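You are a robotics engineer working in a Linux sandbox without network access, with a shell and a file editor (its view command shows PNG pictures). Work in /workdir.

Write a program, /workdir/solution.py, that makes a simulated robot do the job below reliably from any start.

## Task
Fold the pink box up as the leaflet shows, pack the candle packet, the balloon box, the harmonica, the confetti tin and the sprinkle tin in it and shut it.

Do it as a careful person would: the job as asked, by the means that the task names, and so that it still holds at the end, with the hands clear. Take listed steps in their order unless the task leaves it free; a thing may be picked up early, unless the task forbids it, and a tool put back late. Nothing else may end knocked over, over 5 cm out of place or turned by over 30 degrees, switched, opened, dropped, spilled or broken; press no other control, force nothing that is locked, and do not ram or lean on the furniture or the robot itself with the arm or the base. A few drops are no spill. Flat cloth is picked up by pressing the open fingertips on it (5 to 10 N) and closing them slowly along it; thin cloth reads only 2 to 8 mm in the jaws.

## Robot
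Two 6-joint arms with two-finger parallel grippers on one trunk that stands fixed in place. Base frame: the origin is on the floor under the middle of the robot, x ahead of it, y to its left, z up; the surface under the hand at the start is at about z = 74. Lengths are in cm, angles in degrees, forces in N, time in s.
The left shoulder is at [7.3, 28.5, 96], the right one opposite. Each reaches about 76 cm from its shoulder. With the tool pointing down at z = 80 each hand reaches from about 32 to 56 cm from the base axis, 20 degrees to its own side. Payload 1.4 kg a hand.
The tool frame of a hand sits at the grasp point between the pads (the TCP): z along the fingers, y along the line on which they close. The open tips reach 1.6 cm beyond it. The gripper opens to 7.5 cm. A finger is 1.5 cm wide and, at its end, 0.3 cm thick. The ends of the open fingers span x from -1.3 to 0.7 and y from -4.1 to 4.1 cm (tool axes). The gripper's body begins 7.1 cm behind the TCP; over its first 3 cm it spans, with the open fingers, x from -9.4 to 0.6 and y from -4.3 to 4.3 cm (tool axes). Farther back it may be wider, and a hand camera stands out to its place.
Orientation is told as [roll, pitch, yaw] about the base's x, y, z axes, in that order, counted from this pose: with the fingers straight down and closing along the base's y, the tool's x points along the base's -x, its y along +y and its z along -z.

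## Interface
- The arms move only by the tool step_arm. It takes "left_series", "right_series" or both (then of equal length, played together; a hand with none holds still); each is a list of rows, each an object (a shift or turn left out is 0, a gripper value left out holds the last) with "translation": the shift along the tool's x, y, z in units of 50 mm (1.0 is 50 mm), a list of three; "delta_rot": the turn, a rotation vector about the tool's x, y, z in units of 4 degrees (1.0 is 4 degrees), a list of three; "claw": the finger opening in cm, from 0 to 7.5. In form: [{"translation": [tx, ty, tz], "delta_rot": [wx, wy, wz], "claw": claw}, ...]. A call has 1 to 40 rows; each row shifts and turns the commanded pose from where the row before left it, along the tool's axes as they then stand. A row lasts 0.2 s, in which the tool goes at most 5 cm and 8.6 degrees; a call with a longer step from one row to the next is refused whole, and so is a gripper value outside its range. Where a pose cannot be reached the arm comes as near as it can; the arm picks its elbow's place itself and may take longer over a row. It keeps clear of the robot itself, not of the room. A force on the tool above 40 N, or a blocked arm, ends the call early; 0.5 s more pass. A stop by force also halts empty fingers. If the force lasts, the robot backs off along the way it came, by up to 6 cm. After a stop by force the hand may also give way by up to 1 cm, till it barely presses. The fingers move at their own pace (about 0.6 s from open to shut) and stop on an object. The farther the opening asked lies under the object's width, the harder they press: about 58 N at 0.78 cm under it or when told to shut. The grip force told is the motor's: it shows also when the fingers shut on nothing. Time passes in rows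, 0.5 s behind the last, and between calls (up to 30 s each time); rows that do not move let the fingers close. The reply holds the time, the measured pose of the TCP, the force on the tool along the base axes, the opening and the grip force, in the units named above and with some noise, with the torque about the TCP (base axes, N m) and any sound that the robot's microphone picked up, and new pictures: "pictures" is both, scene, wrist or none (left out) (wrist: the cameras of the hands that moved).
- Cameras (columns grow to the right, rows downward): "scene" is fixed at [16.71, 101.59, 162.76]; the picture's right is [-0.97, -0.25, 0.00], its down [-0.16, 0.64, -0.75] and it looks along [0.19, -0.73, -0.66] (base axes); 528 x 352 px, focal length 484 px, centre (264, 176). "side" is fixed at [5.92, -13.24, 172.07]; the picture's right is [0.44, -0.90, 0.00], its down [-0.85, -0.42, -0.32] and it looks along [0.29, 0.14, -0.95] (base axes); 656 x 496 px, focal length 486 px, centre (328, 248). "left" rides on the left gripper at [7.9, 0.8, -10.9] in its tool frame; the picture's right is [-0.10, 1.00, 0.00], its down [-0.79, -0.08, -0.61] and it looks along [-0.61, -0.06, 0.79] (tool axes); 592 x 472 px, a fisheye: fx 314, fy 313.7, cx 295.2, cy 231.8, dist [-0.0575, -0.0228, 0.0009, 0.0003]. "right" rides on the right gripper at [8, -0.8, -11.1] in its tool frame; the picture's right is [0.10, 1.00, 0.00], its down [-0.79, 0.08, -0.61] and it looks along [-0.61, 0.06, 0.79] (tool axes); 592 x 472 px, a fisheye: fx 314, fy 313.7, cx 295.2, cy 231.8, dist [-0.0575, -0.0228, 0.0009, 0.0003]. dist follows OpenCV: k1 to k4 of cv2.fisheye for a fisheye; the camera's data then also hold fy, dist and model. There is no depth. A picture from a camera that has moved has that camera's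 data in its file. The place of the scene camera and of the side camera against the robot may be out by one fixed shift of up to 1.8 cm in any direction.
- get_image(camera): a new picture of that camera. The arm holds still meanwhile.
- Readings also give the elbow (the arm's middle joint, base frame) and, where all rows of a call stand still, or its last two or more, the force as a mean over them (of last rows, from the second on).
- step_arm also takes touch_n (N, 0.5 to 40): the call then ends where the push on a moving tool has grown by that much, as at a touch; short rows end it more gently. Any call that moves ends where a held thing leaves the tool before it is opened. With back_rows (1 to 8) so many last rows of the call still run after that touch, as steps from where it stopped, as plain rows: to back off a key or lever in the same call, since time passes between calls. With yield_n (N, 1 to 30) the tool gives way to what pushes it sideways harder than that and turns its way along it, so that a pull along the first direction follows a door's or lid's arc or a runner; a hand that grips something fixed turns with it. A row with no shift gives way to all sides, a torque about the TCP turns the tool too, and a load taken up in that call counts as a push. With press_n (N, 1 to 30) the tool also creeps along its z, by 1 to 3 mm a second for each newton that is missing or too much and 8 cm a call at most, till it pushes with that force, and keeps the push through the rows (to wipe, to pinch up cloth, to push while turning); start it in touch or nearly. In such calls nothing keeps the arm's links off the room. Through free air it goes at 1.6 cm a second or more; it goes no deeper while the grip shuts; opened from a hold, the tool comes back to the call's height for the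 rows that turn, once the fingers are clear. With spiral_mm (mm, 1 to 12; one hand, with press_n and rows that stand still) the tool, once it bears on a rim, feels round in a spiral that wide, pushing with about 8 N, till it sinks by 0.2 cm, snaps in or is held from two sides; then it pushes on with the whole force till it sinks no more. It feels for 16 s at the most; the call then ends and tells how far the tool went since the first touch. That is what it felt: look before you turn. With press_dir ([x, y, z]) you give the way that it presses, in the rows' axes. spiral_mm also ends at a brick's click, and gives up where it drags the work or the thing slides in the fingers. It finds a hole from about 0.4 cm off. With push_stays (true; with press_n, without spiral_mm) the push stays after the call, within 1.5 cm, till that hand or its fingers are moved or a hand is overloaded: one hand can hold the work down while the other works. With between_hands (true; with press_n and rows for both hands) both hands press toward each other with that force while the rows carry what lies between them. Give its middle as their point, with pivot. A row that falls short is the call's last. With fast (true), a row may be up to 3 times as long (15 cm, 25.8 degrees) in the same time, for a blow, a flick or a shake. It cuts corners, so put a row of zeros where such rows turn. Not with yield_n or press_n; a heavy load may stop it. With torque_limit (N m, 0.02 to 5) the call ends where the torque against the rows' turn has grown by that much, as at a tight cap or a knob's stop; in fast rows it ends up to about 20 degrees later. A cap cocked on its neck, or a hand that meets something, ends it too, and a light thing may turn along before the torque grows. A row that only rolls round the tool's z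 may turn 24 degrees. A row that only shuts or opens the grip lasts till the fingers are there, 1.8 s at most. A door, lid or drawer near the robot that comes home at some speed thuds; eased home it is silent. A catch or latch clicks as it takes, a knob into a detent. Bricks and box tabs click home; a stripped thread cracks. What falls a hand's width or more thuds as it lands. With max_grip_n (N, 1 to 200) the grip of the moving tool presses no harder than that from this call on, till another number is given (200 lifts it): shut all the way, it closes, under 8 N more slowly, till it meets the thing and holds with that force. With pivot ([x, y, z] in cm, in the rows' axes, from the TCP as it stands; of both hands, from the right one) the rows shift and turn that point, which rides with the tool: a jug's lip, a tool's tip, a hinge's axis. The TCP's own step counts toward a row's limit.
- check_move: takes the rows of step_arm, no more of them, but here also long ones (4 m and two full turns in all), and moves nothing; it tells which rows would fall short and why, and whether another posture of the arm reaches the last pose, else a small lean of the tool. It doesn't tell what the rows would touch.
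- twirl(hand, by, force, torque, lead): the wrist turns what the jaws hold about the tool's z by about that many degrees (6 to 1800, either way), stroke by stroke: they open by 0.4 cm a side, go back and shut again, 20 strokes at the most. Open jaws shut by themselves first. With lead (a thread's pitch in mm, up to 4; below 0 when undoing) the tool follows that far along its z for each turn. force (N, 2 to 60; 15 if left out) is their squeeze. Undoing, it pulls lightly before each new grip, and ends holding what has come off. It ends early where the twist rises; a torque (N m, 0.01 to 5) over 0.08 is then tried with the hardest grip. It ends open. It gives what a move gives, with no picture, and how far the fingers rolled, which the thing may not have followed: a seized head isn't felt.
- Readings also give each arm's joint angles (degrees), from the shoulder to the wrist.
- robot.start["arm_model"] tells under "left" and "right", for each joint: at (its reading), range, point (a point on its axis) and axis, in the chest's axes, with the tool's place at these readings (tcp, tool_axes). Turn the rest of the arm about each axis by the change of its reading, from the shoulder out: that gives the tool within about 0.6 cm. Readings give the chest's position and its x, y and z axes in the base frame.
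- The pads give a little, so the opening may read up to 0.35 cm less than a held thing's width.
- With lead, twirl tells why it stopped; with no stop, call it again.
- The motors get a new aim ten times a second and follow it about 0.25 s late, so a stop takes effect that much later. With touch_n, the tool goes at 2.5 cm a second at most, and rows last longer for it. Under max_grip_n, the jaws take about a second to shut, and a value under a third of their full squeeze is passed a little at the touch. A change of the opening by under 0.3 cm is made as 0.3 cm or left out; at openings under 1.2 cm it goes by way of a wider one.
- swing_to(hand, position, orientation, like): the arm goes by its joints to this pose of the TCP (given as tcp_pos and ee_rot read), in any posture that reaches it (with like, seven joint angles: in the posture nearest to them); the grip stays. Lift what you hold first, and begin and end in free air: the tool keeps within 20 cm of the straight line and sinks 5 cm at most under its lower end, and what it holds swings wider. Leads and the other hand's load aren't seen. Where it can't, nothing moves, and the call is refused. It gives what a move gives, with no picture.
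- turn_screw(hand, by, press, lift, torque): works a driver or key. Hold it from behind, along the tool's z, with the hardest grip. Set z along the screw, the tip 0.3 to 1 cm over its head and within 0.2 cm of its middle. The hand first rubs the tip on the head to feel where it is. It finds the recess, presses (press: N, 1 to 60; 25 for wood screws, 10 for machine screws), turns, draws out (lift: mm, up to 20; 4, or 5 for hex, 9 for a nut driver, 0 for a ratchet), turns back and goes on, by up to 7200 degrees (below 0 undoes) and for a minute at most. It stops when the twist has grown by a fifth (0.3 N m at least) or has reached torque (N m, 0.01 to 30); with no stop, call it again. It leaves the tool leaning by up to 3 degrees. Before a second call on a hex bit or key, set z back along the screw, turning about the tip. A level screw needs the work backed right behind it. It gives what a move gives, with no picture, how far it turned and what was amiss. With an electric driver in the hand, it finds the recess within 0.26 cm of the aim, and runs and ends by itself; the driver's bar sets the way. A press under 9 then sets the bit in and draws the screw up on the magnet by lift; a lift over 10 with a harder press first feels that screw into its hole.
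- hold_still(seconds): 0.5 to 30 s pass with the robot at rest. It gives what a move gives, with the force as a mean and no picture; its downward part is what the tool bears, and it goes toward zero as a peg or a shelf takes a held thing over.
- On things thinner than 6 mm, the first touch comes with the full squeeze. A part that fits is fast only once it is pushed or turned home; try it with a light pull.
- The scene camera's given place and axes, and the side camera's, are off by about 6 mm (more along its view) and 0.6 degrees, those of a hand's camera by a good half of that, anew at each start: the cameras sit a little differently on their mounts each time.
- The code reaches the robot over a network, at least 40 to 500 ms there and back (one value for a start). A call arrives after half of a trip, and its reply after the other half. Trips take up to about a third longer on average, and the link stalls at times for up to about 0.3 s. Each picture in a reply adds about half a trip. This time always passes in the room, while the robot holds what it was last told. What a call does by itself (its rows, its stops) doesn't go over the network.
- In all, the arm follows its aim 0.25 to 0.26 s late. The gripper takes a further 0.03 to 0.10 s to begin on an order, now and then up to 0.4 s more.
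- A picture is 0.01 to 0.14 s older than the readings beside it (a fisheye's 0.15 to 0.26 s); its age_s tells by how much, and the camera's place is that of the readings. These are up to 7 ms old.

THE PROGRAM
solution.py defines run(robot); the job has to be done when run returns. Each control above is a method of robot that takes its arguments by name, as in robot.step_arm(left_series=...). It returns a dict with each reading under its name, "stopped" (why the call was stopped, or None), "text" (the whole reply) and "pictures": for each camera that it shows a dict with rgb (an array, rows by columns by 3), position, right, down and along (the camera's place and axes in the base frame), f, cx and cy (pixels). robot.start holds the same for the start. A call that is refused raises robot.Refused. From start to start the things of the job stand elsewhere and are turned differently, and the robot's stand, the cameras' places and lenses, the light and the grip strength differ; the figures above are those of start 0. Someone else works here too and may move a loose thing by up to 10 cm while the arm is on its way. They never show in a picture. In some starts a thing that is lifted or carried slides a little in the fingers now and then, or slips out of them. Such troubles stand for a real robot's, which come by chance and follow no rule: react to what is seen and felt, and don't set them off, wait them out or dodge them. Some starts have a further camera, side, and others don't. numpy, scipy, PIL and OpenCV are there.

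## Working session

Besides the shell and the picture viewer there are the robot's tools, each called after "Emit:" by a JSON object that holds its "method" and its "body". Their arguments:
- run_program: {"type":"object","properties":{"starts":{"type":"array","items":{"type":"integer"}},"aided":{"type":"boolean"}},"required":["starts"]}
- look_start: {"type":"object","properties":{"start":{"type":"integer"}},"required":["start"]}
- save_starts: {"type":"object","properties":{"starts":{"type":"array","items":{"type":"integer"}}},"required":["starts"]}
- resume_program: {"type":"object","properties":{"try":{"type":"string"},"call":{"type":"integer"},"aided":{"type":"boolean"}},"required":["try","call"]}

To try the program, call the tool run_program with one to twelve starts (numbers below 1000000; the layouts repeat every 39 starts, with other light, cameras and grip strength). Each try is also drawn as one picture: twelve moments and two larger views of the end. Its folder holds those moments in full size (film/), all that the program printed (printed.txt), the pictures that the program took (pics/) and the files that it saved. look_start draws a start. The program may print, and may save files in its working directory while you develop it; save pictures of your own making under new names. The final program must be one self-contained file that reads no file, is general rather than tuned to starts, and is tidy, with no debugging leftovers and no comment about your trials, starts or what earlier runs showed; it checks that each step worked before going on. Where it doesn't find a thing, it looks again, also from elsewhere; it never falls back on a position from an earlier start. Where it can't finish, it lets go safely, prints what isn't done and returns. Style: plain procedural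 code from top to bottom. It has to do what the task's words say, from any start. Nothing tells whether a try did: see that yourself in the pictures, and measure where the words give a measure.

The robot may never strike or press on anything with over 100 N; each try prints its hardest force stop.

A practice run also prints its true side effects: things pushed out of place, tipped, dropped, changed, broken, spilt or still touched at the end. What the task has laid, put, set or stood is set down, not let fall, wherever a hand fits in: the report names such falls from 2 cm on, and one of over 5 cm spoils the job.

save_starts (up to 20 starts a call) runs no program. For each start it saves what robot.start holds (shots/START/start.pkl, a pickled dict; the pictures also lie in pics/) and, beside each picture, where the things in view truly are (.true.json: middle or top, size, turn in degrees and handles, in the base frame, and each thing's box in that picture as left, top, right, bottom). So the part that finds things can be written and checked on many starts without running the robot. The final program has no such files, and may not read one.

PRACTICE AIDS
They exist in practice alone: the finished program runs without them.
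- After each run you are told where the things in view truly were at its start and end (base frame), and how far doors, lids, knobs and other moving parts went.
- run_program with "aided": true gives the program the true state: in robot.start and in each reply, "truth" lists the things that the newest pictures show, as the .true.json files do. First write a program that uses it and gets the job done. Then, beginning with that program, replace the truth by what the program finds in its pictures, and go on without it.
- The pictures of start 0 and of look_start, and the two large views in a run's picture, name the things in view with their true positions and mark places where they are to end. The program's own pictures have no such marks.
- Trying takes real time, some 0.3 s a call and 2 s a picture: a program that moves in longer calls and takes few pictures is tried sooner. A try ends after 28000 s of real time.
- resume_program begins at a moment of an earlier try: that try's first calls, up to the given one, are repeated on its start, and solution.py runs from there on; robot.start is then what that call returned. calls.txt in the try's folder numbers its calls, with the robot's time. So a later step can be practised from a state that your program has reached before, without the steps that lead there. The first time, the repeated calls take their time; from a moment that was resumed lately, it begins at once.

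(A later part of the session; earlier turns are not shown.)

```bash
cd /workdir && cat dev/box.py
```

```text
import numpy as np,cv2
from scipy.spatial.transform import Rotation as Ro
from scipy.optimize import least_squares
from scipy.ndimage import map_coordinates
from kin import *
THICK=.26
def mirror(half): return half+[(-x,y) for x,y in half[::-1]]
# name: parent, a point of the crease, its direction, outline
PANELS={'base':(None,(0,0),(1,0),mirror([(9.65,-6.65),(9.65,6.65)])),
 'front':('base',(0,-6.65),(-1,0),mirror([(9.75,-6.65),(9.75,-10.57)])),
 'top':('front',(0,-10.57),(-1,0),mirror([(9.35,-10.57),(9.35,-11.24)])),
 'inner':('top',(0,-11.24),(-1,0),mirror([(9.3,-11.24),(9.1,-14.95),(7.1,-14.95),(6.9,-15.28),(3.8,-15.28),(3.6,-14.95)])),
 'back':('base',(0,6.65),(1,0),mirror([(9.55,6.65),(9.55,10.57)])),
 'lid':('back',(0,10.57),(1,0),mirror([(9.1,10.57),(9.1,22.89)])),
 'flap':('lid',(0,22.89),(1,0),mirror([(8.45,22.89),(7.35,25.9)]))}
for s,k in ((-1,'L'),(1,'R')):
    m=lambda pts:[(s*x,y) for x,y in pts]
    PANELS['side'+k]=('base',(s*9.65,0),(0,-s),m([(9.65,-6.33),(13.55,-6.33),(13.55,6.33),(9.65,6.33)]))
    PANELS['fear'+k]=('side'+k,(0,-6.33),(-1,0),m([(9.95,-6.33),(9.95,-11.25),(12.4,-11.25),(13.35,-9.4),(13.35,-6.33)]))
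    PANELS['bear'+k]=('side'+k,(0,6.33),(1,0),m([(9.9,6.33),(13.3,6.33),(13.3,8.9),(12.3,10.85),(9.9,10.85)]))
    PANELS['wing'+k]=('lid',(s*9.22,0),(0,-s),m([(9.1,11.1),(10.2,11.7),(11.3,13.),(12.1,14.7),(12.1,21.05),(9.1,22.2)]))
def frame(R=np.eye(3),p=(0,0,0)):
    T=np.eye(4);T[:3,:3]=R;T[:3,3]=p;return T
def put(T,P): return np.asarray(P,float)@T[:3,:3].T+T[:3,3]
def inv(T): return frame(T[:3,:3].T,-T[:3,:3].T@T[:3,3])
def turn(v): return Ro.from_rotvec(np.radians(v)).as_matrix()
def fold(ang):
    T={}
    for n,(par,p,a,_) in PANELS.items():
        if par is None: T[n]=np.eye(4);continue
        R=turn(np.array([*a,0])*ang.get(n,0.));p=np.array([*p,THICK/2]);T[n]=T[par]@frame(R,p-R@p)
    return T
def proj(pic,T,P):
    d=(P-T[:3,3])@T[:3,:3]
    x,y,z=d[...,0],d[...,1],d[...,2]
    if pic.get('model')=='fisheye':
        r=np.hypot(x,y)+1e-9; t=np.minimum(np.arctan2(r,z),1.45); k=pic['dist']
        td=t*(1+k[0]*t**2+k[1]*t**4+k[2]*t**6+k[3]*t**8)
        return np.stack([pic['cx']+pic['f']*td*x/r,pic['cy']+pic['fy']*td*y/r],-1)
    return np.stack([pic['cx']+pic['f']*x/z,pic['cy']+pic['f']*y/z],-1)
def rays(pic,q):
    q=np.asarray(q,float);x=(q[...,0]-pic['cx'])/pic['f'];y=(q[...,1]-pic['cy'])/pic.get('fy',pic['f'])
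    if pic.get('model')!='fisheye': return np.stack([x,y,np.ones_like(x)],-1)
    r=np.hypot(x,y)+1e-9;t=r.copy();k=pic['dist']
    for _ in range(12): t=r/(1+k[0]*t**2+k[1]*t**4+k[2]*t**6+k[3]*t**8);t=np.minimum(t,1.45)
    return np.stack([np.sin(t)*x/r,np.sin(t)*y/r,np.cos(t)],-1)
def cam(pic):
    u,_,v=np.linalg.svd(np.array([pic['right'],pic['down'],pic['along']],float).T)
    return frame(u@v,pic['position'])
def rim():
    out={}
    for n,(_,_,_,poly) in PANELS.items():
        poly=np.array(poly);area=np.sum(poly[:,0]*np.roll(poly[:,1],-1)-poly[:,1]*np.roll(poly[:,0],-1))
        if area<0: poly=poly[::-1]
        P=[];D=[];ring=[]
        for a,b in zip(poly,np.roll(poly,-1,0)):
            l=np.linalg.norm(b-a);k=max(1,int(l/.45))
            ring+=[a+(b-a)*i/k for i in range(k)]
            if l>1: P+=[a+(b-a)*(i+.5)/k for i in range(k)];D+=[(b-a)/l]*k
        out[n]=(np.array(ring),np.array(P),np.array(D))
    return out
RIM=rim()
def lift(P,z): return np.c_[P,np.full(len(P),z)]
def silhouette(pic,C,F):
    mask=np.zeros(pic['rgb'].shape[:2],np.uint8)
    for n,(ring,_,_) in RIM.items():
        for z in (0,THICK/2,THICK):
            cv2.fillPoly(mask,[np.round(proj(pic,C,put(F[n],lift(ring,z)))*16).astype(np.int32)],1,shift=4)
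    return mask
def pinkness(rgb):
    f=cv2.GaussianBlur(rgb.astype(np.float32),(0,0),.8)
    return f[...,0]-f[...,1]
def edges(pic,C,ang,w):
    """Silhouette points of the model with the pink edge found across each."""
    F=fold(ang);mask=silhouette(pic,C,F);f=pic.setdefault('pink',pinkness(pic['rgb']));out=[]
    for name,(_,P,D) in RIM.items():
        P3=lift(P,THICK);D3=lift(D,0);N3=np.c_[D[:,1],-D[:,0],np.zeros(len(P))];c=put(inv(F[name]),C[:3,3])
        P3[(((c-P3)*N3).sum(1)>0)==(c[2]>0),2]=0.
        at=lambda X:proj(pic,C,put(F[name],X))
        q=at(P3);t=at(P3+.1*D3)-q;t/=np.linalg.norm(t,axis=1)[:,None]+1e-9;n=np.c_[t[:,1],-t[:,0]]
        sm=lambda d:map_coordinates(mask,(q+d*n).T[::-1],order=0,cval=1)
        a,b=(sm(3)|sm(6)),(sm(-3)|sm(-6));n[a>b]*=-1;use=a!=b
        s=np.arange(-w-4,w+4.01,.5);xy=q[:,None]+s[None,:,None]*n[:,None]
        v=map_coordinates(f,[xy[...,1],xy[...,0]],order=1)
        g=(v[:,:-4]-v[:,4:])[:,5:-5];k=np.clip(g.argmax(1),1,g.shape[1]-2);i=np.arange(len(P))
        d=np.minimum(g[i,k-1]-2*g[i,k]+g[i,k+1],-1e-3);off=s[k+7]+.5*np.clip(.5*(g[i,k-1]-g[i,k+1])/d,-1,1)
        ok=use&(v[i,k+1]>15)&(v[i,k+13]<-10)
        if ok.any(): out.append((name,P3[ok],(q+off[:,None]*n)[ok],n[ok]))
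    return out
def nudge(C,x): return frame(turn(x[3:6])@C[:3,:3],C[:3,3]+x[:3])
def misfit(pic,C,ang,found):
    F=fold(ang)
    return np.concatenate([((proj(pic,C,put(F[name],P))-q)*n).sum(1) for name,P,q,n in found]+[np.zeros(0)])
def fit(pic,C,ang,free={},widths=(25,20,12,6,4,3),sp=2.,sr=4.):
    x=np.zeros(6+len(free));sig=np.r_[[sp]*3,[sr]*3,list(free.values())]
    cur=lambda x:(nudge(C,x),{**ang,**{n:ang.get(n,0)+v for n,v in zip(free,x[6:])}})
    for w in widths:
        found=edges(pic,*cur(x),w)
        r=least_squares(lambda x:np.r_[misfit(pic,*cur(x),found),2*x/sig],x,loss='soft_l1',f_scale=w/6);x=r.x
    e=misfit(pic,*cur(x),found)
    return (*cur(x),found,e)
def draw(pic,C,ang,found=()):
    im=pic['rgb'].copy();F=fold(ang)
    for n,(ring,_,_) in RIM.items():
        cv2.polylines(im,[np.round(proj(pic,C,put(F[n],lift(ring,THICK/2)))*16).astype(np.int32)],True,(0,0,255),1,cv2.LINE_AA,4)
    for _,_,q,_ in found:
        for a in q: cv2.circle(im,tuple(int(round(v)) for v in a),1,(255,255,0),-1)
    return im
MOUNT={h:frame(np.linalg.qr(np.array([[.098*g,.995,0],[-.788,.078*g,-.611],[-.609,.06*g,.791]]).T)[0],(8.03,-.78*g,-11.05)) for h,g in SG.items()}
for h in SG:
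    R=MOUNT[h][:3,:3];R*=np.sign([R[1,0],-R[0,1],R[2,2]])
def tip_pixels(pic,h):
    g=cv2.GaussianBlur(pic['rgb'].astype(np.float32).max(2),(0,0),.7);out=[]
    for cx,cy in {'left':[(217,197),(378,185)],'right':[(213,186),(374,198)]}[h]:
        w=cv2.resize(g[cy-24:cy+40,cx-32:cx+32],None,fx=4,fy=4,interpolation=cv2.INTER_CUBIC)
        dark=np.percentile(w[200:],15);m=w<(dark+np.median(w[:120]))/2
        n,lab,st,_=cv2.connectedComponentsWithStats(m.astype(np.uint8));k=1+st[1:,4].argmax()
        v,u=np.nonzero(lab==k);top=v<v.min()+12
        out.append([cx-32+(u[top].mean()+.5)/4-.5,cy-24+(v[top].mean()+.5)/4-.5])
    return np.array(out)
```

```bash
cd /workdir && cat dev/fold.py
```

```text
from core import *
import core
NAME={'sideL':'left side','sideR':'right side','fearL':'left front ear','fearR':'right front ear','bearL':'left back ear','bearR':'right back ear',
 'front':'front wall','top':'wall top','inner':'inner wall','back':'back wall','lid':'lid','flap':'lid flap','wingL':'left lid wing','wingR':'right lid wing'}
def follow():
    t=truth();track()
    for n,m in NAME.items():
        if m in t: S['ang'][n]=t[m]['now']
    v=polar(.67,ang('top'))+polar(3.71,ang('top')+ang('inner'));S['ang']['hood']=np.degrees(np.arctan2(v[2],v[1]))
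def ang(n): return S['ang'].get(n,0.)
def state(tag,*names,h='left'):
    t=truth();n=S['now'];b=bpose();names=[k for m in names for k in (('front','top','inner') if m=='hood' else (m,))]
    print(f"[{tag}",*[f"{k}={t[NAME[k]]['now']:.0f}" if NAME[k] in t else k+'?' for k in names],f"w{n[h+'_grip_width']:.1f} g{n[h+'_grasp_force']:.0f}",
      *([] if not b else ['b%.1f,%.1f,%.1f/%.0f/%.0f'%(*put(inv(S['box']),b[0]),b[1]-byaw(),b[2])]),end='] ')
def crease(n):
    """Frame of a crease: x along it, y out along the unfolded panel, z toward the inside."""
    par,p,a,_=PANELS[n];a=np.array([*a,0.])
    return S['box']@fold(S['ang'])[par]@frame(np.c_[a,np.cross([0,0,1],a),[0,0,1]],[*p,THICK/2])
def polar(r,a,off=0): a=np.radians(a);return np.array([0,r*np.cos(a)+off*np.sin(a),r*np.sin(a)-off*np.cos(a)])
def tip(flip,y=0): return np.array([-.2,y*flip,1.6])
def jaws(K,e,p,flip,y=0,lean=0): return K@at(rx(e-90)@ry(lean)@rz(90-90*flip)@DOWN,p,tip(flip,y))
def ease(h,T):
    q=q_of(h,T)
    return -99 if q is None else min(margin(q),3*((balls(h,q)[7:,0]-RADII[7:]).min()-17))
def hop(h,T,claw=None,dz=6.):
    """Goes to T from above."""
    top=max(S[h]['aim'][2,3],T[2,3]+dz,TABLE+9)
    if top>S[h]['aim'][2,3]+.5: go(h,above(h,S[h]['aim'],top-S[h]['aim'][2,3]))
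    route(h,above(h,T,top-T[2,3]),claw);A=S[h]['aim']
    if g:=set().union(*[graze(blend(A,T,s),S[h]['claw']) for s in np.linspace(0,1,25)])-{'base'}: print('\n  !! hop grazes',g)
    go(h,shift(T,[0,0,1]));go(h,T,step=.6)
def finger_points(w):
    return np.array([(.65-u*(1.6+.35*d),s*(w/2+v*min(2.3,.35+.42*d)),1.6-d) for s in(1,-1) for d in np.arange(0,8,.3) for u in(0,.5,1) for v in(0,1)])
BODY=np.array([(x,y,z) for x in np.linspace(-9.4,.6,11) for y in np.linspace(-4.3,4.3,7) for z in(-7.1,-8.5,-10)]+[(8+x,y,-11.3+z) for x in(-2,0,2) for y in(-2.5,0,2.5) for z in(-2,0,1.5)])
def graze(T,w,tol=.2):
    P=put(inv(S['box'])@T,BODY if w is None else finger_points(w));out=set()
    for n,F in fold(S['ang']).items():
        Q=put(inv(F),P);poly=np.array(PANELS[n][3],np.float32)
        if any(cv2.pointPolygonTest(poly,(float(x),float(y)),False)>0 for x,y,_ in Q[np.abs(Q[:,2]-THICK/2)<tol]): out.add(n)
    return out
def route(h,T,claw=None):
    """Goes to T by the joints, bending the way round the other arm if need be."""
    O=balls(other(h),q_of(other(h),S[other(h)]['aim']));a,b=q_of(h,S[h]['aim']),q_of(h,T);best=[]
    for aside in(0,4,8,12):
        bend=np.array([-aside*1.2,0,0,0,0,0]);way=[a+(b-a)*s+bend*min(1,3*s,3-3*s) for s in np.linspace(0,1,10)]
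        best.append((min(2.5,*[clearance(balls(h,q),O) for q in way[1:-1]])-aside/100,aside,way))
    _,aside,way=max(best)
    for q in (way[3::3] if aside else way[-1:]): go(h,T_of(h,q),claw=claw,joint=True)
def raise_side(n,h='left',N=28):
    K=crease(n);flip=max((1,-1),key=lambda f:min(ease(h,jaws(K,e,[0,-2,0],f)) for e in(88,120)))
    def P(e,w,d,z=.07,N=N,lat=0,claw=-1,**k):
        go(h,jaws(K,e,[0,-d,z],flip,-w/2),push=K[:3,:3]@[0,-lat,-N],point=tip(flip,-w/2),claw=w if claw==-1 else claw,**k)
    hop(h,jaws(K,87,[0,-.9,1],flip,-2.8),claw=5.6);send(pictures='wrist')
    for k in range(9):
        follow();K=crease(n);th=ang(n)
        if th<4:
            P(86.5,5.6,.9,1,N=0,step=1);P(86.5,5.6,.9,N=0,step=.5);P(86.5,5.6,.9,step=.5,rows=4);send()
            P(86.5,4.7,.6,step=2,claw=0);send(rest=5,max_grip_n=12 if th<3 else 16);state('sq',n)
            w=S['now'][h+'_grip_width'];e=106 if th<3 else 118;P(e,w,.6,step=.4,claw=None);send();state('top',n)
            P(e,5.6,.6,1.5,N=0,step=1);send(max_grip_n=200);state('open',n);print();continue
        o=3.9*np.sin(np.radians(th));P(88,7.5,3.1,1.5,N=0,step=2);P(88,7.5,3.1,N=0,step=.5);P(88,7.5,3.1,step=.5,rows=4)
        P(88,2.65+3.9*np.cos(np.radians(th)),3.1,step=.5,rows=2,lat=3)
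        for a in th+np.array([.35,.7,1])*min(42,25+th):
            v=polar(3.9,a)[1:]+[2.8,-.27];D=np.linalg.norm(v);w=np.sqrt(D*D-o*o)-.15;phi=np.degrees(np.arctan2(v[1],v[0])-np.arcsin(o/D))
            P(90+phi,w,3.1,step=.9,lat=4)
        send();state('top',n);last=th>25
        if last:
            for w in np.arange(w-.6,2.4,-.6): phi*=.7;P(90+phi,w,3.1,step=.9,lat=4)
            send();state('slid',n)
        P(90+phi,7.5,3.1,step=.9,rows=4);P(90,7.5,3.1,1.5,N=0,step=1);send();state('open',n);print()
        if last: follow();return
def pinch_side(n,x=0,h='left',flip=None):
    K=crease(n);flip=flip or max((1,-1),key=lambda f:min(ease(h,jaws(K,e,[x,0,0],f)) for e in(80,112)))
    hop(h,jaws(K,90,[x,2.3,.6],flip),claw=5.6);go(h,jaws(K,90,[x,.4,.6],flip),claw=1.6,step=.4);go(h,jaws(K,90,[x,0,.6],flip),claw=0);wait(h,2)
    return flip
def let_go(n,flip,x=0,h='left'):
    K=crease(n);go(h,jaws(K,90,[x,1.8,.8],flip),claw=5,step=1,rows=3);go(h,jaws(K,90,[x,1.8,5.5],flip))
def sweep_ear(n,h='left',N=25):
    sx,sy=(-1 if n[-1]=='L' else 1),(-1 if n[0]=='f' else 1)
    def pose(az,w,flip,z=0):
        out=np.array([sx*np.cos(np.radians(az)),sy*np.sin(np.radians(az)),0]);K=S['box']@frame(np.c_[np.cross(out,[0,0,1]),out,[0,0,1]],[sx*(9.65-2.2),sy*(6.33-2.),.2+z])
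        return jaws(K,94,[0,0,0],flip,-w/2)
    flip=max((1,-1),key=lambda f:min(ease(h,pose(az,4,f)) for az in(38,100)))
    hop(h,pose(38,7.5,flip),claw=7.5);go(h,push=[0,0,-N],point=tip(flip,-3.75),step=.5,rows=3);send(pictures='wrist');state('in',n,'side'+n[-1])
    for az,w in((48,6.),(65,5.),(85,3.5),(100,2.),(100,.8)):
        go(h,pose(az,w,flip),push=[0,0,-N],point=tip(flip,-w/2),claw=w,step=.5);send();state(az,n,'side'+n[-1])
    go(h,pose(100,6,flip),push=[0,0,-N],point=tip(flip,-3),claw=6,step=.9,rows=3);go(h,pose(100,6,flip,1),step=1);go(h,pose(100,6,flip,7));send(pictures='wrist');state('out',n,'side'+n[-1]);print(flip);follow()
def carry(n,x,y,yaw,at_x=0,h='left'):
    B=S['gauge']@frame(rz(yaw),[x,y,74]);K=crease(n)
    f=max((1,-1),key=lambda f:min(ease(h,D@jaws(K,90,[at_x,0,0],f)) for D in(np.eye(4),B@inv(S['box']))))
    pinch_side(n,at_x,h,f);send();S['box']=B;K=crease(n)
    go(h,jaws(K,90,[at_x,0,.6],f),push=[0,0,-1],step=1.5)
    let_go(n,f,at_x,h);send(pictures='wrist');state('rest',n);follow();print()
def about(K,a,T): return K@frame(rx(a))@inv(K)@T
def brake(n,side,betas,h='left'):
    K=crease(side);C=crease(n);x=np.clip(put(inv(K),C[:3,3])[0],-2.5,2.5);lean=-np.sign(x)*35
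    def poses(f): T=jaws(K,90,[x,0,.9],f,lean=lean);return [T,*[about(C,-b,T) for b in betas]]
    f=max((1,-1),key=lambda f:min(ease(h,T) for T in poses(f)));P=poses(f);print(f,[round(ease(h,T)) for T in P])
    hop(h,jaws(K,90,[x,2.3,.9],f,lean=lean),claw=5.6);go(h,jaws(K,90,[x,.4,.9],f,lean=lean),claw=1.6,step=.4);go(h,P[0],claw=0);send(rest=3,pictures='wrist');state('pinch',side,n)
    for b,T in zip(betas,P[1:]):
        go(h,T,push=[0,0,-3],step=1.2);send();state(b,side,n,'top','inner')
    send_pics()
    for T in P[-2::-1]: go(h,T,step=1.5)
    go(h,jaws(K,90,[x,1.8,1],f,lean=lean),claw=5,step=1,rows=3);go(h,jaws(K,90,[x,1.8,7],f,lean=lean));send(pictures='wrist');state('rest',side,n,'top','inner');follow();print()
def send_pics(h='left'): wait(h);send(pictures='both')
ROLL=('front','top','inner','sideL','sideR','fearL','fearR')
def raise_front(h='left',x=0):
    K=crease('front');th=ang('front')+.5*ang('top')+.4*ang('inner');e=max(th+3,31);r=max(1.2,.95/np.sin(np.radians(th)))+.3
    J=lambda e,p,y=0:jaws(K,e,p+[x,0,0],-1,y,30)
    hop(h,J(e,polar(10,th,.9),1.5),claw=3);go(h,J(e,polar(r,th,.4),1.5),step=1);send(pictures='wrist');state('in',*ROLL)
    go(h,J(e,polar(r,th,.25),.8),claw=1.6,step=.4);go(h,J(e,polar(r,e)),claw=0);wait(h,2);send();state('shut',*ROLL);print()
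    for a in(60,90,105,120):
        for b in np.linspace(e,a,4)[1:]: go(h,J(b,polar(r,b)),push=[0,0,-6],step=1.2)
        e=a;send();state(a,*ROLL);print()
    for b in(105,90,75,60): go(h,J(b,polar(r,b)),step=1.2)
    go(h,claw=2);wait(h,2);go(h,J(60,polar(6,60)),step=1);send(pictures='wrist');state('rest',*ROLL);follow();print()
def strip(a,b,s): return polar(3.92,a)+polar(.67,(a+b)/2)+polar(s,b)
def pick(h,poses,leans=(0,15,30,38,-15,-30)):
    """The flip and lean at which a hand reaches all poses best."""
    O=balls(other(h),q_of(other(h),S[other(h)]['aim']))
    def room(T):
        q=q_of(h,T)
        if q is None: return -99
        b=balls(h,q);return min(margin(q),q[2]-25,3*clearance(b,O),6*((b[7:,0]-RADII[7:]).min()-17),10*((b[:-2,2]-RADII[:-2]).min()-74.3))
    best=max((min(15,*[room(T) for T in poses(f,l)])-abs(l)/10,f,l) for f in(1,-1) for l in leans)
    if best[0]<3: print('!! room',h,best)
    return best[1:]
def anchor(x,y,N=15,h='left',e=130):
    K=S['box']@frame(rz(180),[x,y,THICK]);P=lambda f,l:[jaws(K,e,[0,0,.15],f,0,l)];f,l=pick(h,P,(20,30))
    hop(h,P(f,l)[0],claw=0);go(h,push=[0,0,-N],step=.5,rows=3)
def lift_off(h,dz=8): go(h,step=1,rows=2);go(h,above(h,S[h]['aim'],dz))

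WIDTH={'sideL':3.9,'sideR':3.9,'wingL':2.88,'wingR':2.88,'flap':3.0,'inner':3.71,'hood':4.38}
ALONG={'wingL':17.5,'wingR':-17.5}
def hinge(n): return crease('top' if n=='hood' else n)@frame(p=[ALONG.get(n,0),0,0])
def ratchet(n,h='left',N=24,goal=24,d=3.):
    W=WIDTH[n];K=hinge(n);flip=max((1,-1),key=lambda f:min(ease(h,jaws(K,e,[0,-2,0],f)) for e in(88,115)))
    def P(e,w,d,z=.07,N=N,lat=0,claw=-1,**k):
        go(h,jaws(K,e,[0,-d,z],flip,-w/2),push=K[:3,:3]@[0,-lat,-N],point=tip(flip,-w/2),claw=w if claw==-1 else claw,**k)
    hop(h,jaws(K,87,[0,-.9,1],flip,-W/2-.85),claw=W+1.7);send(pictures='wrist')
    for k in range(7):
        follow();K=hinge(n);th=ang(n)
        if th>goal: return flip
        if th<4:
            P(86.5,W+1.7,.9,1,N=0,step=1);send();settle(h);P(86.5,W+1.7,.9,N=0,step=.5);P(86.5,W+1.7,.9,step=.5,rows=4);send()
            print(put(inv(K)@where(h),tip(flip,-W/2-.85)),end='')
            P(86.5,W+.8,.6,step=2,claw=0);send(rest=5,max_grip_n=12 if th<3 else 16);state('sq',n,h=h)
            w=S['now'][h+'_grip_width'];e=106 if th<3 and n!='hood' else 116;P(e,w,.6,step=.4,claw=None);send();state('top',n,h=h)
            P(e,W+1.7,.6,1.5,N=0,step=1);send(max_grip_n=200);state('open',n,h=h);print();continue
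        o=W*np.sin(np.radians(th));w=min(7.5,W+d+.7);P(88,w,d,1.5,N=0,step=2);P(88,w,d,N=0,step=.5);P(88,w,d,step=.5,rows=4)
        P(88,d-.45+W*np.cos(np.radians(th)),d,step=.5,rows=2,lat=3)
        for a in th+np.array([.35,.7,1])*min(42,28+th):
            v=polar(W,a)[1:]+[d-.3,-.27];D=np.linalg.norm(v);w=np.sqrt(D*D-o*o)-.15;phi=np.degrees(np.arctan2(v[1],v[0])-np.arcsin(o/D))
            P(90+phi,w,d,step=.9,lat=4)
        send();state('top',n,h=h)
        P(90+phi,7.5,d,step=.9,rows=4);P(90,7.5,d,1.5,N=0,step=1);send();state('open',n,h=h);print()
    follow();return flip


def overfold(n,steps,h='left',N=8,x=0,e=None,r=.8,deep=None):
    W=WIDTH[n];K=hinge(n);th=ang(n);e=e or min(90,th+28);root=np.array([x,0,0])+(polar(.67,35) if n=='hood' else 0);W-=.67*(n=='hood')
    flip,lean=pick(h,lambda f,l:[jaws(K,a,root+polar(r,a),f,0,l) for a in(e,90,max(steps))]+[jaws(K,e,root+polar(W+3,e),f,0,l)]);print(flip,lean)
    J=lambda e,p,y=0:jaws(K,e,p+root,flip,y,lean)
    w=W*np.sin(np.radians(e-th))+1.6
    hop(h,J(e,polar(W+1.5,e,-.7),-w/2),claw=w);go(h,J(e,polar(r+.3,e,-.7),-w/2),step=1.2);send();settle(h)
    go(h,J(e,polar(r+.2,e,-.3),-.8),claw=1.6,step=.4);go(h,J(e,polar(r,e)),claw=0);wait(h,2);send();state('shut',n,h=h)
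    for a in steps:
        for b in np.linspace(e,a,3)[1:]: go(h,J(b,polar(r,b)),push=[0,0,-N],step=1.2)
        e=a;send();D=inv(K)@where(h);state(a,n,h=h);print(round(np.degrees(np.arctan2(-D[2,2],-D[1,2]))),put(D,tip(flip)),K[:3,:3].T@S['now'][h+'_contact_force'])
    back=deep or max(70,.55*(e-10))
    for b in np.linspace(e,back,4)[1:]: go(h,J(b,polar(r,b)),step=1.5)
    go(h,claw=2.);wait(h,2)
    if deep:
        go(h,jaws(K,deep,[x,0,.15],flip,0,lean),push=[0,0,-8],step=.4);go(h,push=[0,0,-8],claw=0);wait(h,2);send();state('deep',n,h=h)
        go(h,J(80,polar(.5,80)),claw=3,step=.5)
    go(h,J(back,polar(W+2,back)),step=1.2);send(pictures='wrist');state('rest',n,h=h);print();follow()


def lift_front(h='right',x=0,N=22,f=-1,l=30):
    K=crease('front')@frame(p=[-x,0,0]);dz=.85*np.sin(np.radians(abs(l)));extra=np.zeros(6)
    def P(tag,e,y,z,F,w=7.5,side=1,gain=.6,**k):
        go(h,jaws(K,e,np.r_[0,y,z]+polar(dz,e),f,side*w/2,l),push=K[:3,:3]@[0,-F[0],F[1]],point=tip(f,side*w/2),claw=w,step=.6,more=extra,**k)
        if tag: send();extra[:]+=gain*lack(h);state(tag,*ROLL,h=h);print((K[:3,:3].T@miss(h))[1:],(K[:3,:3].T@S['now'][h+'_contact_force']).round(0)[1:])
    hop(h,jaws(K,58,np.r_[0,7.4,1.]+polar(dz,58),f,3.75,l),claw=7.5);P('',58,5.6,.25,(0,0));send(pictures='wrist');settle(h)
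    P('',58,4.3,.15,(0,0));P('push',58,4.3,.15,(5,0),gain=0)
    swing(h,K,lambda a:jaws(K,58+a/4,polar(4.2,a)+polar(dz,58+a/4),f,3.75,l),tip(f,3.75),82,4.5,lambda a:45+a/6,ROLL)
    extra*=0
    for phi in(55,28): p=polar(4.3,phi+2);P('',58+phi/4,p[1],p[2],(0,0))
    P('back',66,4.2,.7,(0,0))
    P('a',70,2.3,.7,(0,0))
    P('b',82,1.9,1.1,(3,1.5))
    P('c',90,1.,1.3,(5,1),6.4)
    P('d',91,.05,1.,(6,0),5.4)
    P('e',91,.05,.3,(6,0),5.4)
    P('',91,-5.35,.13,(6,-N),5.4,-1,rows=4);extra*=0;P('hold',91,-5.35,.13,(0,-N),5.4,-1,rows=2)
    return K,f,l
def stand_side(n,y=2.5,h='left',fl=None,z=1.5):
    K=crease(n)@frame(p=[y if n=='sideL' else -y,0,0])
    f,l=fl or pick(h,lambda f,l:[jaws(K,90,[0,0,z],f,0,l) for z in(1.3,8)],(0,15,30,45,-15,-30,-45));print(f,l)
    J=lambda y,z:jaws(K,90,[0,y,z],f,0,l)
    hop(h,J(1.8,z),claw=4.6);send();settle(h);go(h,J(-1.9,z),claw=3.6,step=.4,push=K[:3,:3]@[0,-2,0]);wait(h,2);send(pictures='wrist');state('stood',*ROLL);print()
    return J
def release(J,h='left'):
    go(h,J(.6,2.5),claw=4,step=.6);go(h,J(1.,7));send(pictures='wrist');state('free',*ROLL);print()


def span(K,I,O,f,l,dz=0):
    """Jaw pose and opening that put the inner and outer fingertip at two points of a crease's cross-section."""
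    v=np.subtract(O,I);w=np.hypot(*v);e=90+np.degrees(np.arctan2(v[1],v[0]));c=np.add(I,O)/2
    return jaws(K,e,np.r_[0,c]+polar(dz,e),f,0,l),w
def sound(): return S['now'].get('heard','')

def hold_wall(n,y=0.,h='left',d=4.2,N=22,fl=None):
    K=crease(n)@frame(p=[y if n=='sideL' else -y,0,0])
    f,l=fl or pick(h,lambda f,l:[jaws(K,92,[0,-d,z],f,-3.5,l) for z in(.5,8)],(0,15,30,-15,-30));print(f,l);dz=.85*np.sin(np.radians(abs(l)))
    def P(w,z=.13,N=N,lat=0,**k): go(h,jaws(K,92,[0,-d,z+dz],f,-w/2,l),push=K[:3,:3]@[0,-lat,-N],point=tip(f,-w/2),claw=w,**k)
    hop(h,jaws(K,92,[0,-d,1+dz],f,-3.75,l),claw=7.5);send();settle(h);P(7.5,N=0,step=.5);P(7.5,step=.5,rows=4);P(d+.1,lat=3,step=.4);send(pictures='wrist');state('stood',*ROLL,'bearR');print()
    return K,f,l
def poke_side(n,y=3.,h='left'):
    sx=-1 if n=='sideL' else 1;K=lambda x,z:S['box']@frame(rz(180),[sx*x,y,z])
    J=lambda x,z,f,l:jaws(K(x,z),112,[0,0,0],f,0,l);f,l=pick(h,lambda f,l:[J(x,2.6,f,l) for x in(13.5,10)],(30,));print(f,l)
    hop(h,J(14.3,2.3,f,l),claw=0);go(h,J(12.3,2.3,f,l),step=1);go(h,J(10.4,2.8,f,l),push=bdir([-sx*4,0,0]),step=.6);send(pictures='wrist');state('poke',*ROLL)
    go(h,J(13.5,2.8,f,l),step=1);go(h,above(h,S[h]['aim'],6));send();state('free',*ROLL);print()


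def close_hood(h='right',x=0,f=-1,l=30):
    K=crease('front')@frame(p=[-x,0,0]);dz=.85*np.sin(np.radians(abs(l)))
    def P(tag,e,y,z,w,side,F=None,fix=True,**k):
        go(h,jaws(K,e,np.r_[0,y,z]+polar(dz,e),f,side*w/2,l),push=None if F is None else K[:3,:3]@[0,-F[0],F[1]],point=tip(f,side*w/2),claw=w,step=.6,**k)
        if tag:
            send();m=K[:3,:3].T@miss(h)
            if fix: trim(h,.3,1)
            state(tag,*ROLL,h=h);print(m[1:],put(inv(K)@where(h),tip(f,side*w/2))[1:],(K[:3,:3].T@S['now'][h+'_contact_force']).round(0),sound())
    P('',90,.13,.6,5.4,1,(3,0),rows=3)
    P('up',88,0,3.4,5.4,1,(3,1),False)
    P('ridge',88,-.5,4.9,5.4,1,(3,-1),False)
    P('on',88,-2.2,5.4,5.4,1,(3,-4),False)
    P('press',86,-2.5,3.9,5.4,1,(1,-7))
    P('',84,-2.5,3.9,2,1);P('shut',88,-2.5,3.9,.1,1,rows=4)
    P('',105,-2.6,4.1,.1,-1);P('wide',110,-2.6,4.1,4.2,-1,rows=5,fix=False)
    P('down',84,-2.5,3.6,4.2,-1)
    P('45',86,-2.2,2.8,2.6,-1)
    P('70',90,-1.4,1.7,1.6,-1,(0,-2),False)
    P('90',90,-.8,1.2,.93,-1,(0,0),False)
    send_pics(h);save('rolled')
    P('sq',90,-.6,1.2,.5,-1,(0,0),False,rows=3)


def hood_pt(phi,t,i,s,off=0): return polar(3.92,phi)+polar(.67,phi+t)+polar(s,phi+t+i,off)
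def unhold(h='left'):
    a=S[h];T=a['aim'];w=a['claw'];side=-np.sign((T[:3,1]@(T[:3,3]-S['box'][:3,3])))
    go(h,T@frame(p=[0,-side*(7.5-w)/2,0]),push=None,claw=7.5,step=.8,rows=3);lift_off(h,8)
def push_hood(h='left',x=6.,f=-1,l=-3):
    K=crease('front')@frame(p=np.array([-x,-.15,4.1]));E=lambda a:np.interp(a,(130,180,265),(152,145,139))
    spot=lambda a:polar(np.interp(a,(130,170),(3.3,2.9)),a)
    go(h,jaws(K,152,spot(110)+[0,-5,4],f,0,l),claw=0,joint=True);go(h,jaws(K,152,spot(118)+[0,0,1.3],f,0,l),step=1.5);send(pictures='wrist');settle(h)
    go(h,jaws(K,152,spot(125),f,0,l),step=.5);send()
    swing(h,K,lambda a:jaws(K,E(a),spot(a),f,0,l),tip(f),255,5,lambda a:max(10,165-a),ROLL,stride=16)
    send_pics(h)


def stroke(n,flip,peak,h='left',N=24,d=3.,most=34):
    W=WIDTH[n];K=hinge(n);th=ang(n);o=W*np.sin(np.radians(th));w=min(7.5,W+d+.7)
    def P(e,w,z=.07,N=N,lat=0,**k): go(h,jaws(K,e,[0,-d,z],flip,-w/2),push=K[:3,:3]@[0,-lat,-N],point=tip(flip,-w/2),claw=w,**k)
    def touch(a):
        v=polar(W,a)[1:]+[d-.3,-.27];D=np.linalg.norm(v)
        return np.degrees(np.arctan2(v[1],v[0])-np.arcsin(min(o/D,1))),np.sqrt(max(D*D-o*o,0))-.15
    top=max(a for a in np.arange(th,peak+.1,1.) if touch(a)[0]<=most)
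    P(88,w,1.5,N=0,step=2);P(88,w,N=0,step=.5);P(88,w,step=.5,rows=4);P(88,d-.45+W*np.cos(np.radians(th)),step=.5,rows=2,lat=3)
    for a in np.linspace(th,top,5)[1:]: phi,w=touch(a);P(90+phi,w,step=.9,lat=4)
    send();state('top%d'%top,n,h=h)
    P(90+phi,7.5,step=.9,rows=4);P(90,7.5,1.5,N=0,step=1);send();state('open',n,h=h);print();follow();return top

def ang_now(n): return truth().get(NAME[n],{}).get('now',999)

def swing(h,K,pose,point,goal,force,skew=lambda a:0,show=(),most=14,stride=18):
    """Pushes a panel round its crease; pose(a) puts the finger on it at angle a, and the push grows while the panel lags."""
    arm=lambda T:put(inv(K)@T,point)[1:]
    grid=np.arange(goal-160,goal+40,5.);table=np.unwrap([np.arctan2(*arm(pose(a))[::-1]) for a in grid]);mid=table[20]
    now=lambda:float(np.interp((np.arctan2(*arm(where(h))[::-1])-mid+np.pi)%(2*np.pi)-np.pi+mid,table,grid))
    a=now();push=force/2
    for k in range(18):
        b=min(goal,a+(stride if k else stride/2));m=np.degrees(np.interp((a+b)/2,grid,table))
        go(h,pose(b),push=K[:3,:3]@polar(-push*np.tan(np.radians(skew(a))),m,-push),point=point,step=.6,rows=4);send(pictures='wrist');a=now();v=arm(where(h))
        state('%.0f>%.0f r%.1f F%.1f'%(b,a,np.hypot(*v),push),*show,h=h);print(sound())
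        if a>goal-4: return True
        push=float(np.clip(push+(0 if k else force/2)+np.clip(1.5*np.radians(b-a)*np.hypot(*v),-.7,1.3),0,most))
    return False


def roll_over(n,flip,h='left',N=28,show=2,G=6.5):
    W=WIDTH[n];K=hinge(n);th=ang(n);d=7.35-W*np.cos(np.radians(th));I=np.array([.2-d,.13])
    def P(phi,w,z=.07,N=N,lat=0,out=0,**k): go(h,jaws(K,90+phi,[0,out-d,z],flip,-w/2),push=K[:3,:3]@[0,-lat,-N],point=tip(flip,-w/2),claw=w,**k)
    def touch(a):
        o=np.interp(a,(th,75,130,175),(max(1,W*np.sin(np.radians(th))),.8,.8,.55))
        v=polar(W,a,.13)[1:]-I;D=np.linalg.norm(v);phi=np.degrees(np.arctan2(v[1],v[0])-np.arcsin(o/D))
        if a<90+phi: return phi,np.sqrt(D*D-o*o)
        v=polar(W-o,a,.13)[1:]-I
        return np.degrees(np.arctan2(v[1],v[0])),np.linalg.norm(v)
    P(-2,7.5,2.5,N=0,out=.7,step=2);P(-2,7.5,.6,N=0,out=.7,step=1);P(-2,7.5,.45,N=0,step=.5);send();settle(h);P(-2,7.5,N=0,step=.5);P(-2,7.5,step=.5,rows=4);w=7.1;P(-2,w,step=.5,rows=2,lat=3)
    for k,a in enumerate(np.linspace(th,176,16)[1:]):
        lat=3*np.clip((160-a)/40,0,1);phi,w1=touch(a);w=min(w,w1);P(phi,w,step=2,lat=lat);wait(h)
        if k%show==0: send(max_grip_n=G);state('%d/%d'%(a,phi),n,h=h)
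    for a in(160,140,115,90): P(*touch(a),step=.9)
    P(10,7.,step=.9,rows=2);P(10,7,1,N=0,step=1);P(5,7,5,N=0,step=1.5);send(pictures='wrist',max_grip_n=200);state('rest',n,h=h);print();follow()


def press_ridge(h='right',x=0,N=20,y=-.69,e=60):
    K=crease('front')@frame(p=[-x,y,4.22])
    J=lambda f,l,z=0:jaws(K,e,[0,0,z]+polar(.85*np.sin(np.radians(abs(l))),e),f,0,l);f,l=pick(h,lambda f,l:[J(f,l)]);print(f,l)
    hop(h,J(f,l,.5),claw=0);send(pictures='wrist');settle(h);go(h,J(f,l),step=.3);go(h,push=[0,0,-N],point=tip(f),rows=4);send();state('ridge','top',h=h);print(put(inv(K)@where(h),tip(f)))
def tuck_ear(n,h='left',r=2.9):
    sx=-1 if n[-1]=='L' else 1
    spot=lambda a,z=2.3:[sx*(9.65-r*np.sin(np.radians(a))),6.33+r*np.cos(np.radians(a)),z]
    J=lambda p,f,l:jaws(S['box']@frame(rz(90),p),90,[0,0,0],f,0,l);a0=ang(n)-38
    f,l=pick(h,lambda f,l:[J(spot(a,z),f,l) for a,z in((a0,9),(a0,2.3),(90,2.3),(155,2.3))],(0,15,-15));print(f,l)
    hop(h,J(spot(a0),f,l),claw=0);send(pictures='wrist');settle(h)
    for a in np.linspace(a0,150,9)[1:]: go(h,J(spot(a),f,l),step=1.,push=bdir([-sx*np.cos(np.radians(a)),-np.sin(np.radians(a)),0]))
    send();state(150,n)
    go(h,J(spot(157),f,l),push=bdir([sx*2.5,0,0]),rows=2);send();state('flat',n)
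    go(h,J(spot(140),f,l),rows=2);go(h,J(spot(140,8),f,l));send(pictures='wrist');state('rest',n);print();follow()
def lid_frame(total,back=None):
    back=min(total,88) if back is None else back
    return S['box']@fold({'back':back,'lid':total-back})['lid']
def lift_lid(h='left',n='wingL',goal=68):
    sx=-1 if n[-1]=='L' else 1
    J=lambda a,f,l,z=1.1:jaws(lid_frame(a)@frame(rz(90),[sx*9.22,17.5,0]),90,[0,0,z],f,0,35)
    f,l=pick(h,lambda f,l:[J(a,f,l) for a in(0,45,goal)],(0,));print(f)
    hop(h,J(0,f,l),claw=3);send(pictures='wrist');settle(h);go(h,claw=0);wait(h,4);send(max_grip_n=20);state('pinch',n)
    for k,a in enumerate(np.linspace(0,goal,11)[1:]):
        go(h,J(a,f,l),step=1.5,push=lid_frame(a)[:3,2]*1.5)
        if k%2: send();state(a,'back','lid',n)
    for a in np.linspace(goal,35,4)[1:]: go(h,J(a,f,l),step=1.5)
    go(h,claw=3);wait(h,2);go(h,J(35,f,l,7));send(pictures='both',max_grip_n=200);state('rest','back','lid',n);print();follow()
SHUT=('back','lid','flap','wingL','wingR')
def sweep(n,peak,h='left',N=24,d=3.5,lead=.25,show=(),flip=None):
    W=WIDTH[n];K=hinge(n);th=ang(n);o=W*np.sin(np.radians(th))
    if th>55: o,d,lead=.9,5.2,0
    w=min(7.5,W*np.cos(np.radians(th))+d+.7+(th>55))
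    flip=flip or max((1,-1),key=lambda f:min(ease(h,jaws(K,e,[0,-d,0],f,-2)) for e in(88,112)))
    def P(e,w,z=.07,N=N,lat=0,**k): go(h,jaws(K,e,[0,-d,z],flip,-w/2),push=K[:3,:3]@[0,-lat,-N],point=tip(flip,-w/2),claw=w,**k)
    def touch(a):
        c=o-lead*min(1,(a-th)/50);v=polar(W,a)[1:]+[d-.3,-.27];D=np.linalg.norm(v);phi=np.degrees(np.arctan2(v[1],v[0])-np.arcsin(min(c/D,1)))
        if a<90+phi: return 90+phi,np.sqrt(D*D-c*c)-.15
        v=polar(W-c,a)[1:]+[d-.3,0];return 90+np.degrees(np.arctan2(v[1],v[0])),np.linalg.norm(v)-.15
    if S[h]['aim'][2,3]>TABLE+4.5 or np.linalg.norm(put(inv(K)@S[h]['aim'],[0,0,0])[:2])>4: hop(h,jaws(K,88,[0,-d,1.5],flip,-w/2),claw=w)
    P(88,w,1.5,N=0,step=2);P(88,w,N=0,step=.5);P(88,w,step=.5,rows=4);send()
    if th>55: P(touch(th)[0],w,step=.9)
    else: P(88,d-.45+W*np.cos(np.radians(th)),step=.5,rows=2,lat=3)
    for a in np.linspace(th,peak,int((peak-th)/15)+1)[1:]:
        F=np.interp(a,(75,120),(N,17));P(*touch(a),step=.9,lat=np.interp(a,(100,160),(4,0)),N=F)
        if show: send();state('%d/%d'%(a,touch(a)[0]-90),n,h=h);print(lack(h))
    if peak>150:
        w=touch(180)[1]
        for e,z in((90,.2),(87,.1),(86.5,.05)): go(h,jaws(K,e,[0,-d,z],flip,-w/2),push=[0,0,-20],point=tip(flip),claw=w,step=.9,rows=2)
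    for b in np.arange(peak,95,-22)[1:]: P(*touch(b),step=.9,N=F)
    e=touch(min(peak,110))[0];P(e,7.5,step=.9,rows=4,N=F);P(90,7.5,1.5,N=0,step=1);print(len(S[h]['rows']));send(pictures='wrist');state('rest',n,h=h);print();follow()
def aside(h):
    p=np.array([34,-36*SG[h],92.]);route(h,frame(tool(bearing(h,p)),p));send()
def press_floor(h='right',y=-.5,N=15):
    K=S['box']@frame(rz(180),[0,y,THICK]);J=lambda f,l,z=0:jaws(K,63,polar(z,63)+[0,0,.15]+polar(.85*np.sin(np.radians(abs(l))),63),f,0,l)
    f,l=pick(h,lambda f,l:[J(f,l),J(f,l,7)]);print(f,l)
    hop(h,J(f,l,6),claw=0,dz=1);go(h,J(f,l,.8),step=1.5);go(h,J(f,l),step=.4);go(h,push=[0,0,-N],point=tip(f),rows=4);send(pictures='wrist');state('floor',h=h)
    return J(f,l,7)
def push_lid(goals,h='left',s=9.8):
    E=lambda a:np.interp(a,(30,170),(55,70))
    spot=lambda a,off=0:put(inv(S['box'])@lid_frame(a),[0,23,0])-polar(2.3,max(a,E(a)+23),-.3-off)
    J=lambda a,f,l,off=0:jaws(S['box'],E(a),spot(a,off),f,0,l);a0=ang('back')+ang('lid')
    f,l=pick(h,lambda f,l:[J(a,f,l) for a in(a0,*goals)],(0,15,-15,30,-30));print(f,l)
    hop(h,J(a0,f,l,2.5),claw=0);go(h,J(a0,f,l,1),step=1.5);send(pictures='wrist');a=a0
    for b in goals:
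        for c in np.linspace(a,b,int((b-a)/10)+2)[1:]: go(h,J(c,f,l),push=lid_frame(c)[:3,2]*2,step=1.2)
        a=b;send(pictures='both');state('%d'%a,*SHUT);print(sound(),inv(S['box'])[:3,:3]@miss(h))
    return lambda a,off=0:J(a,f,l,off)
```

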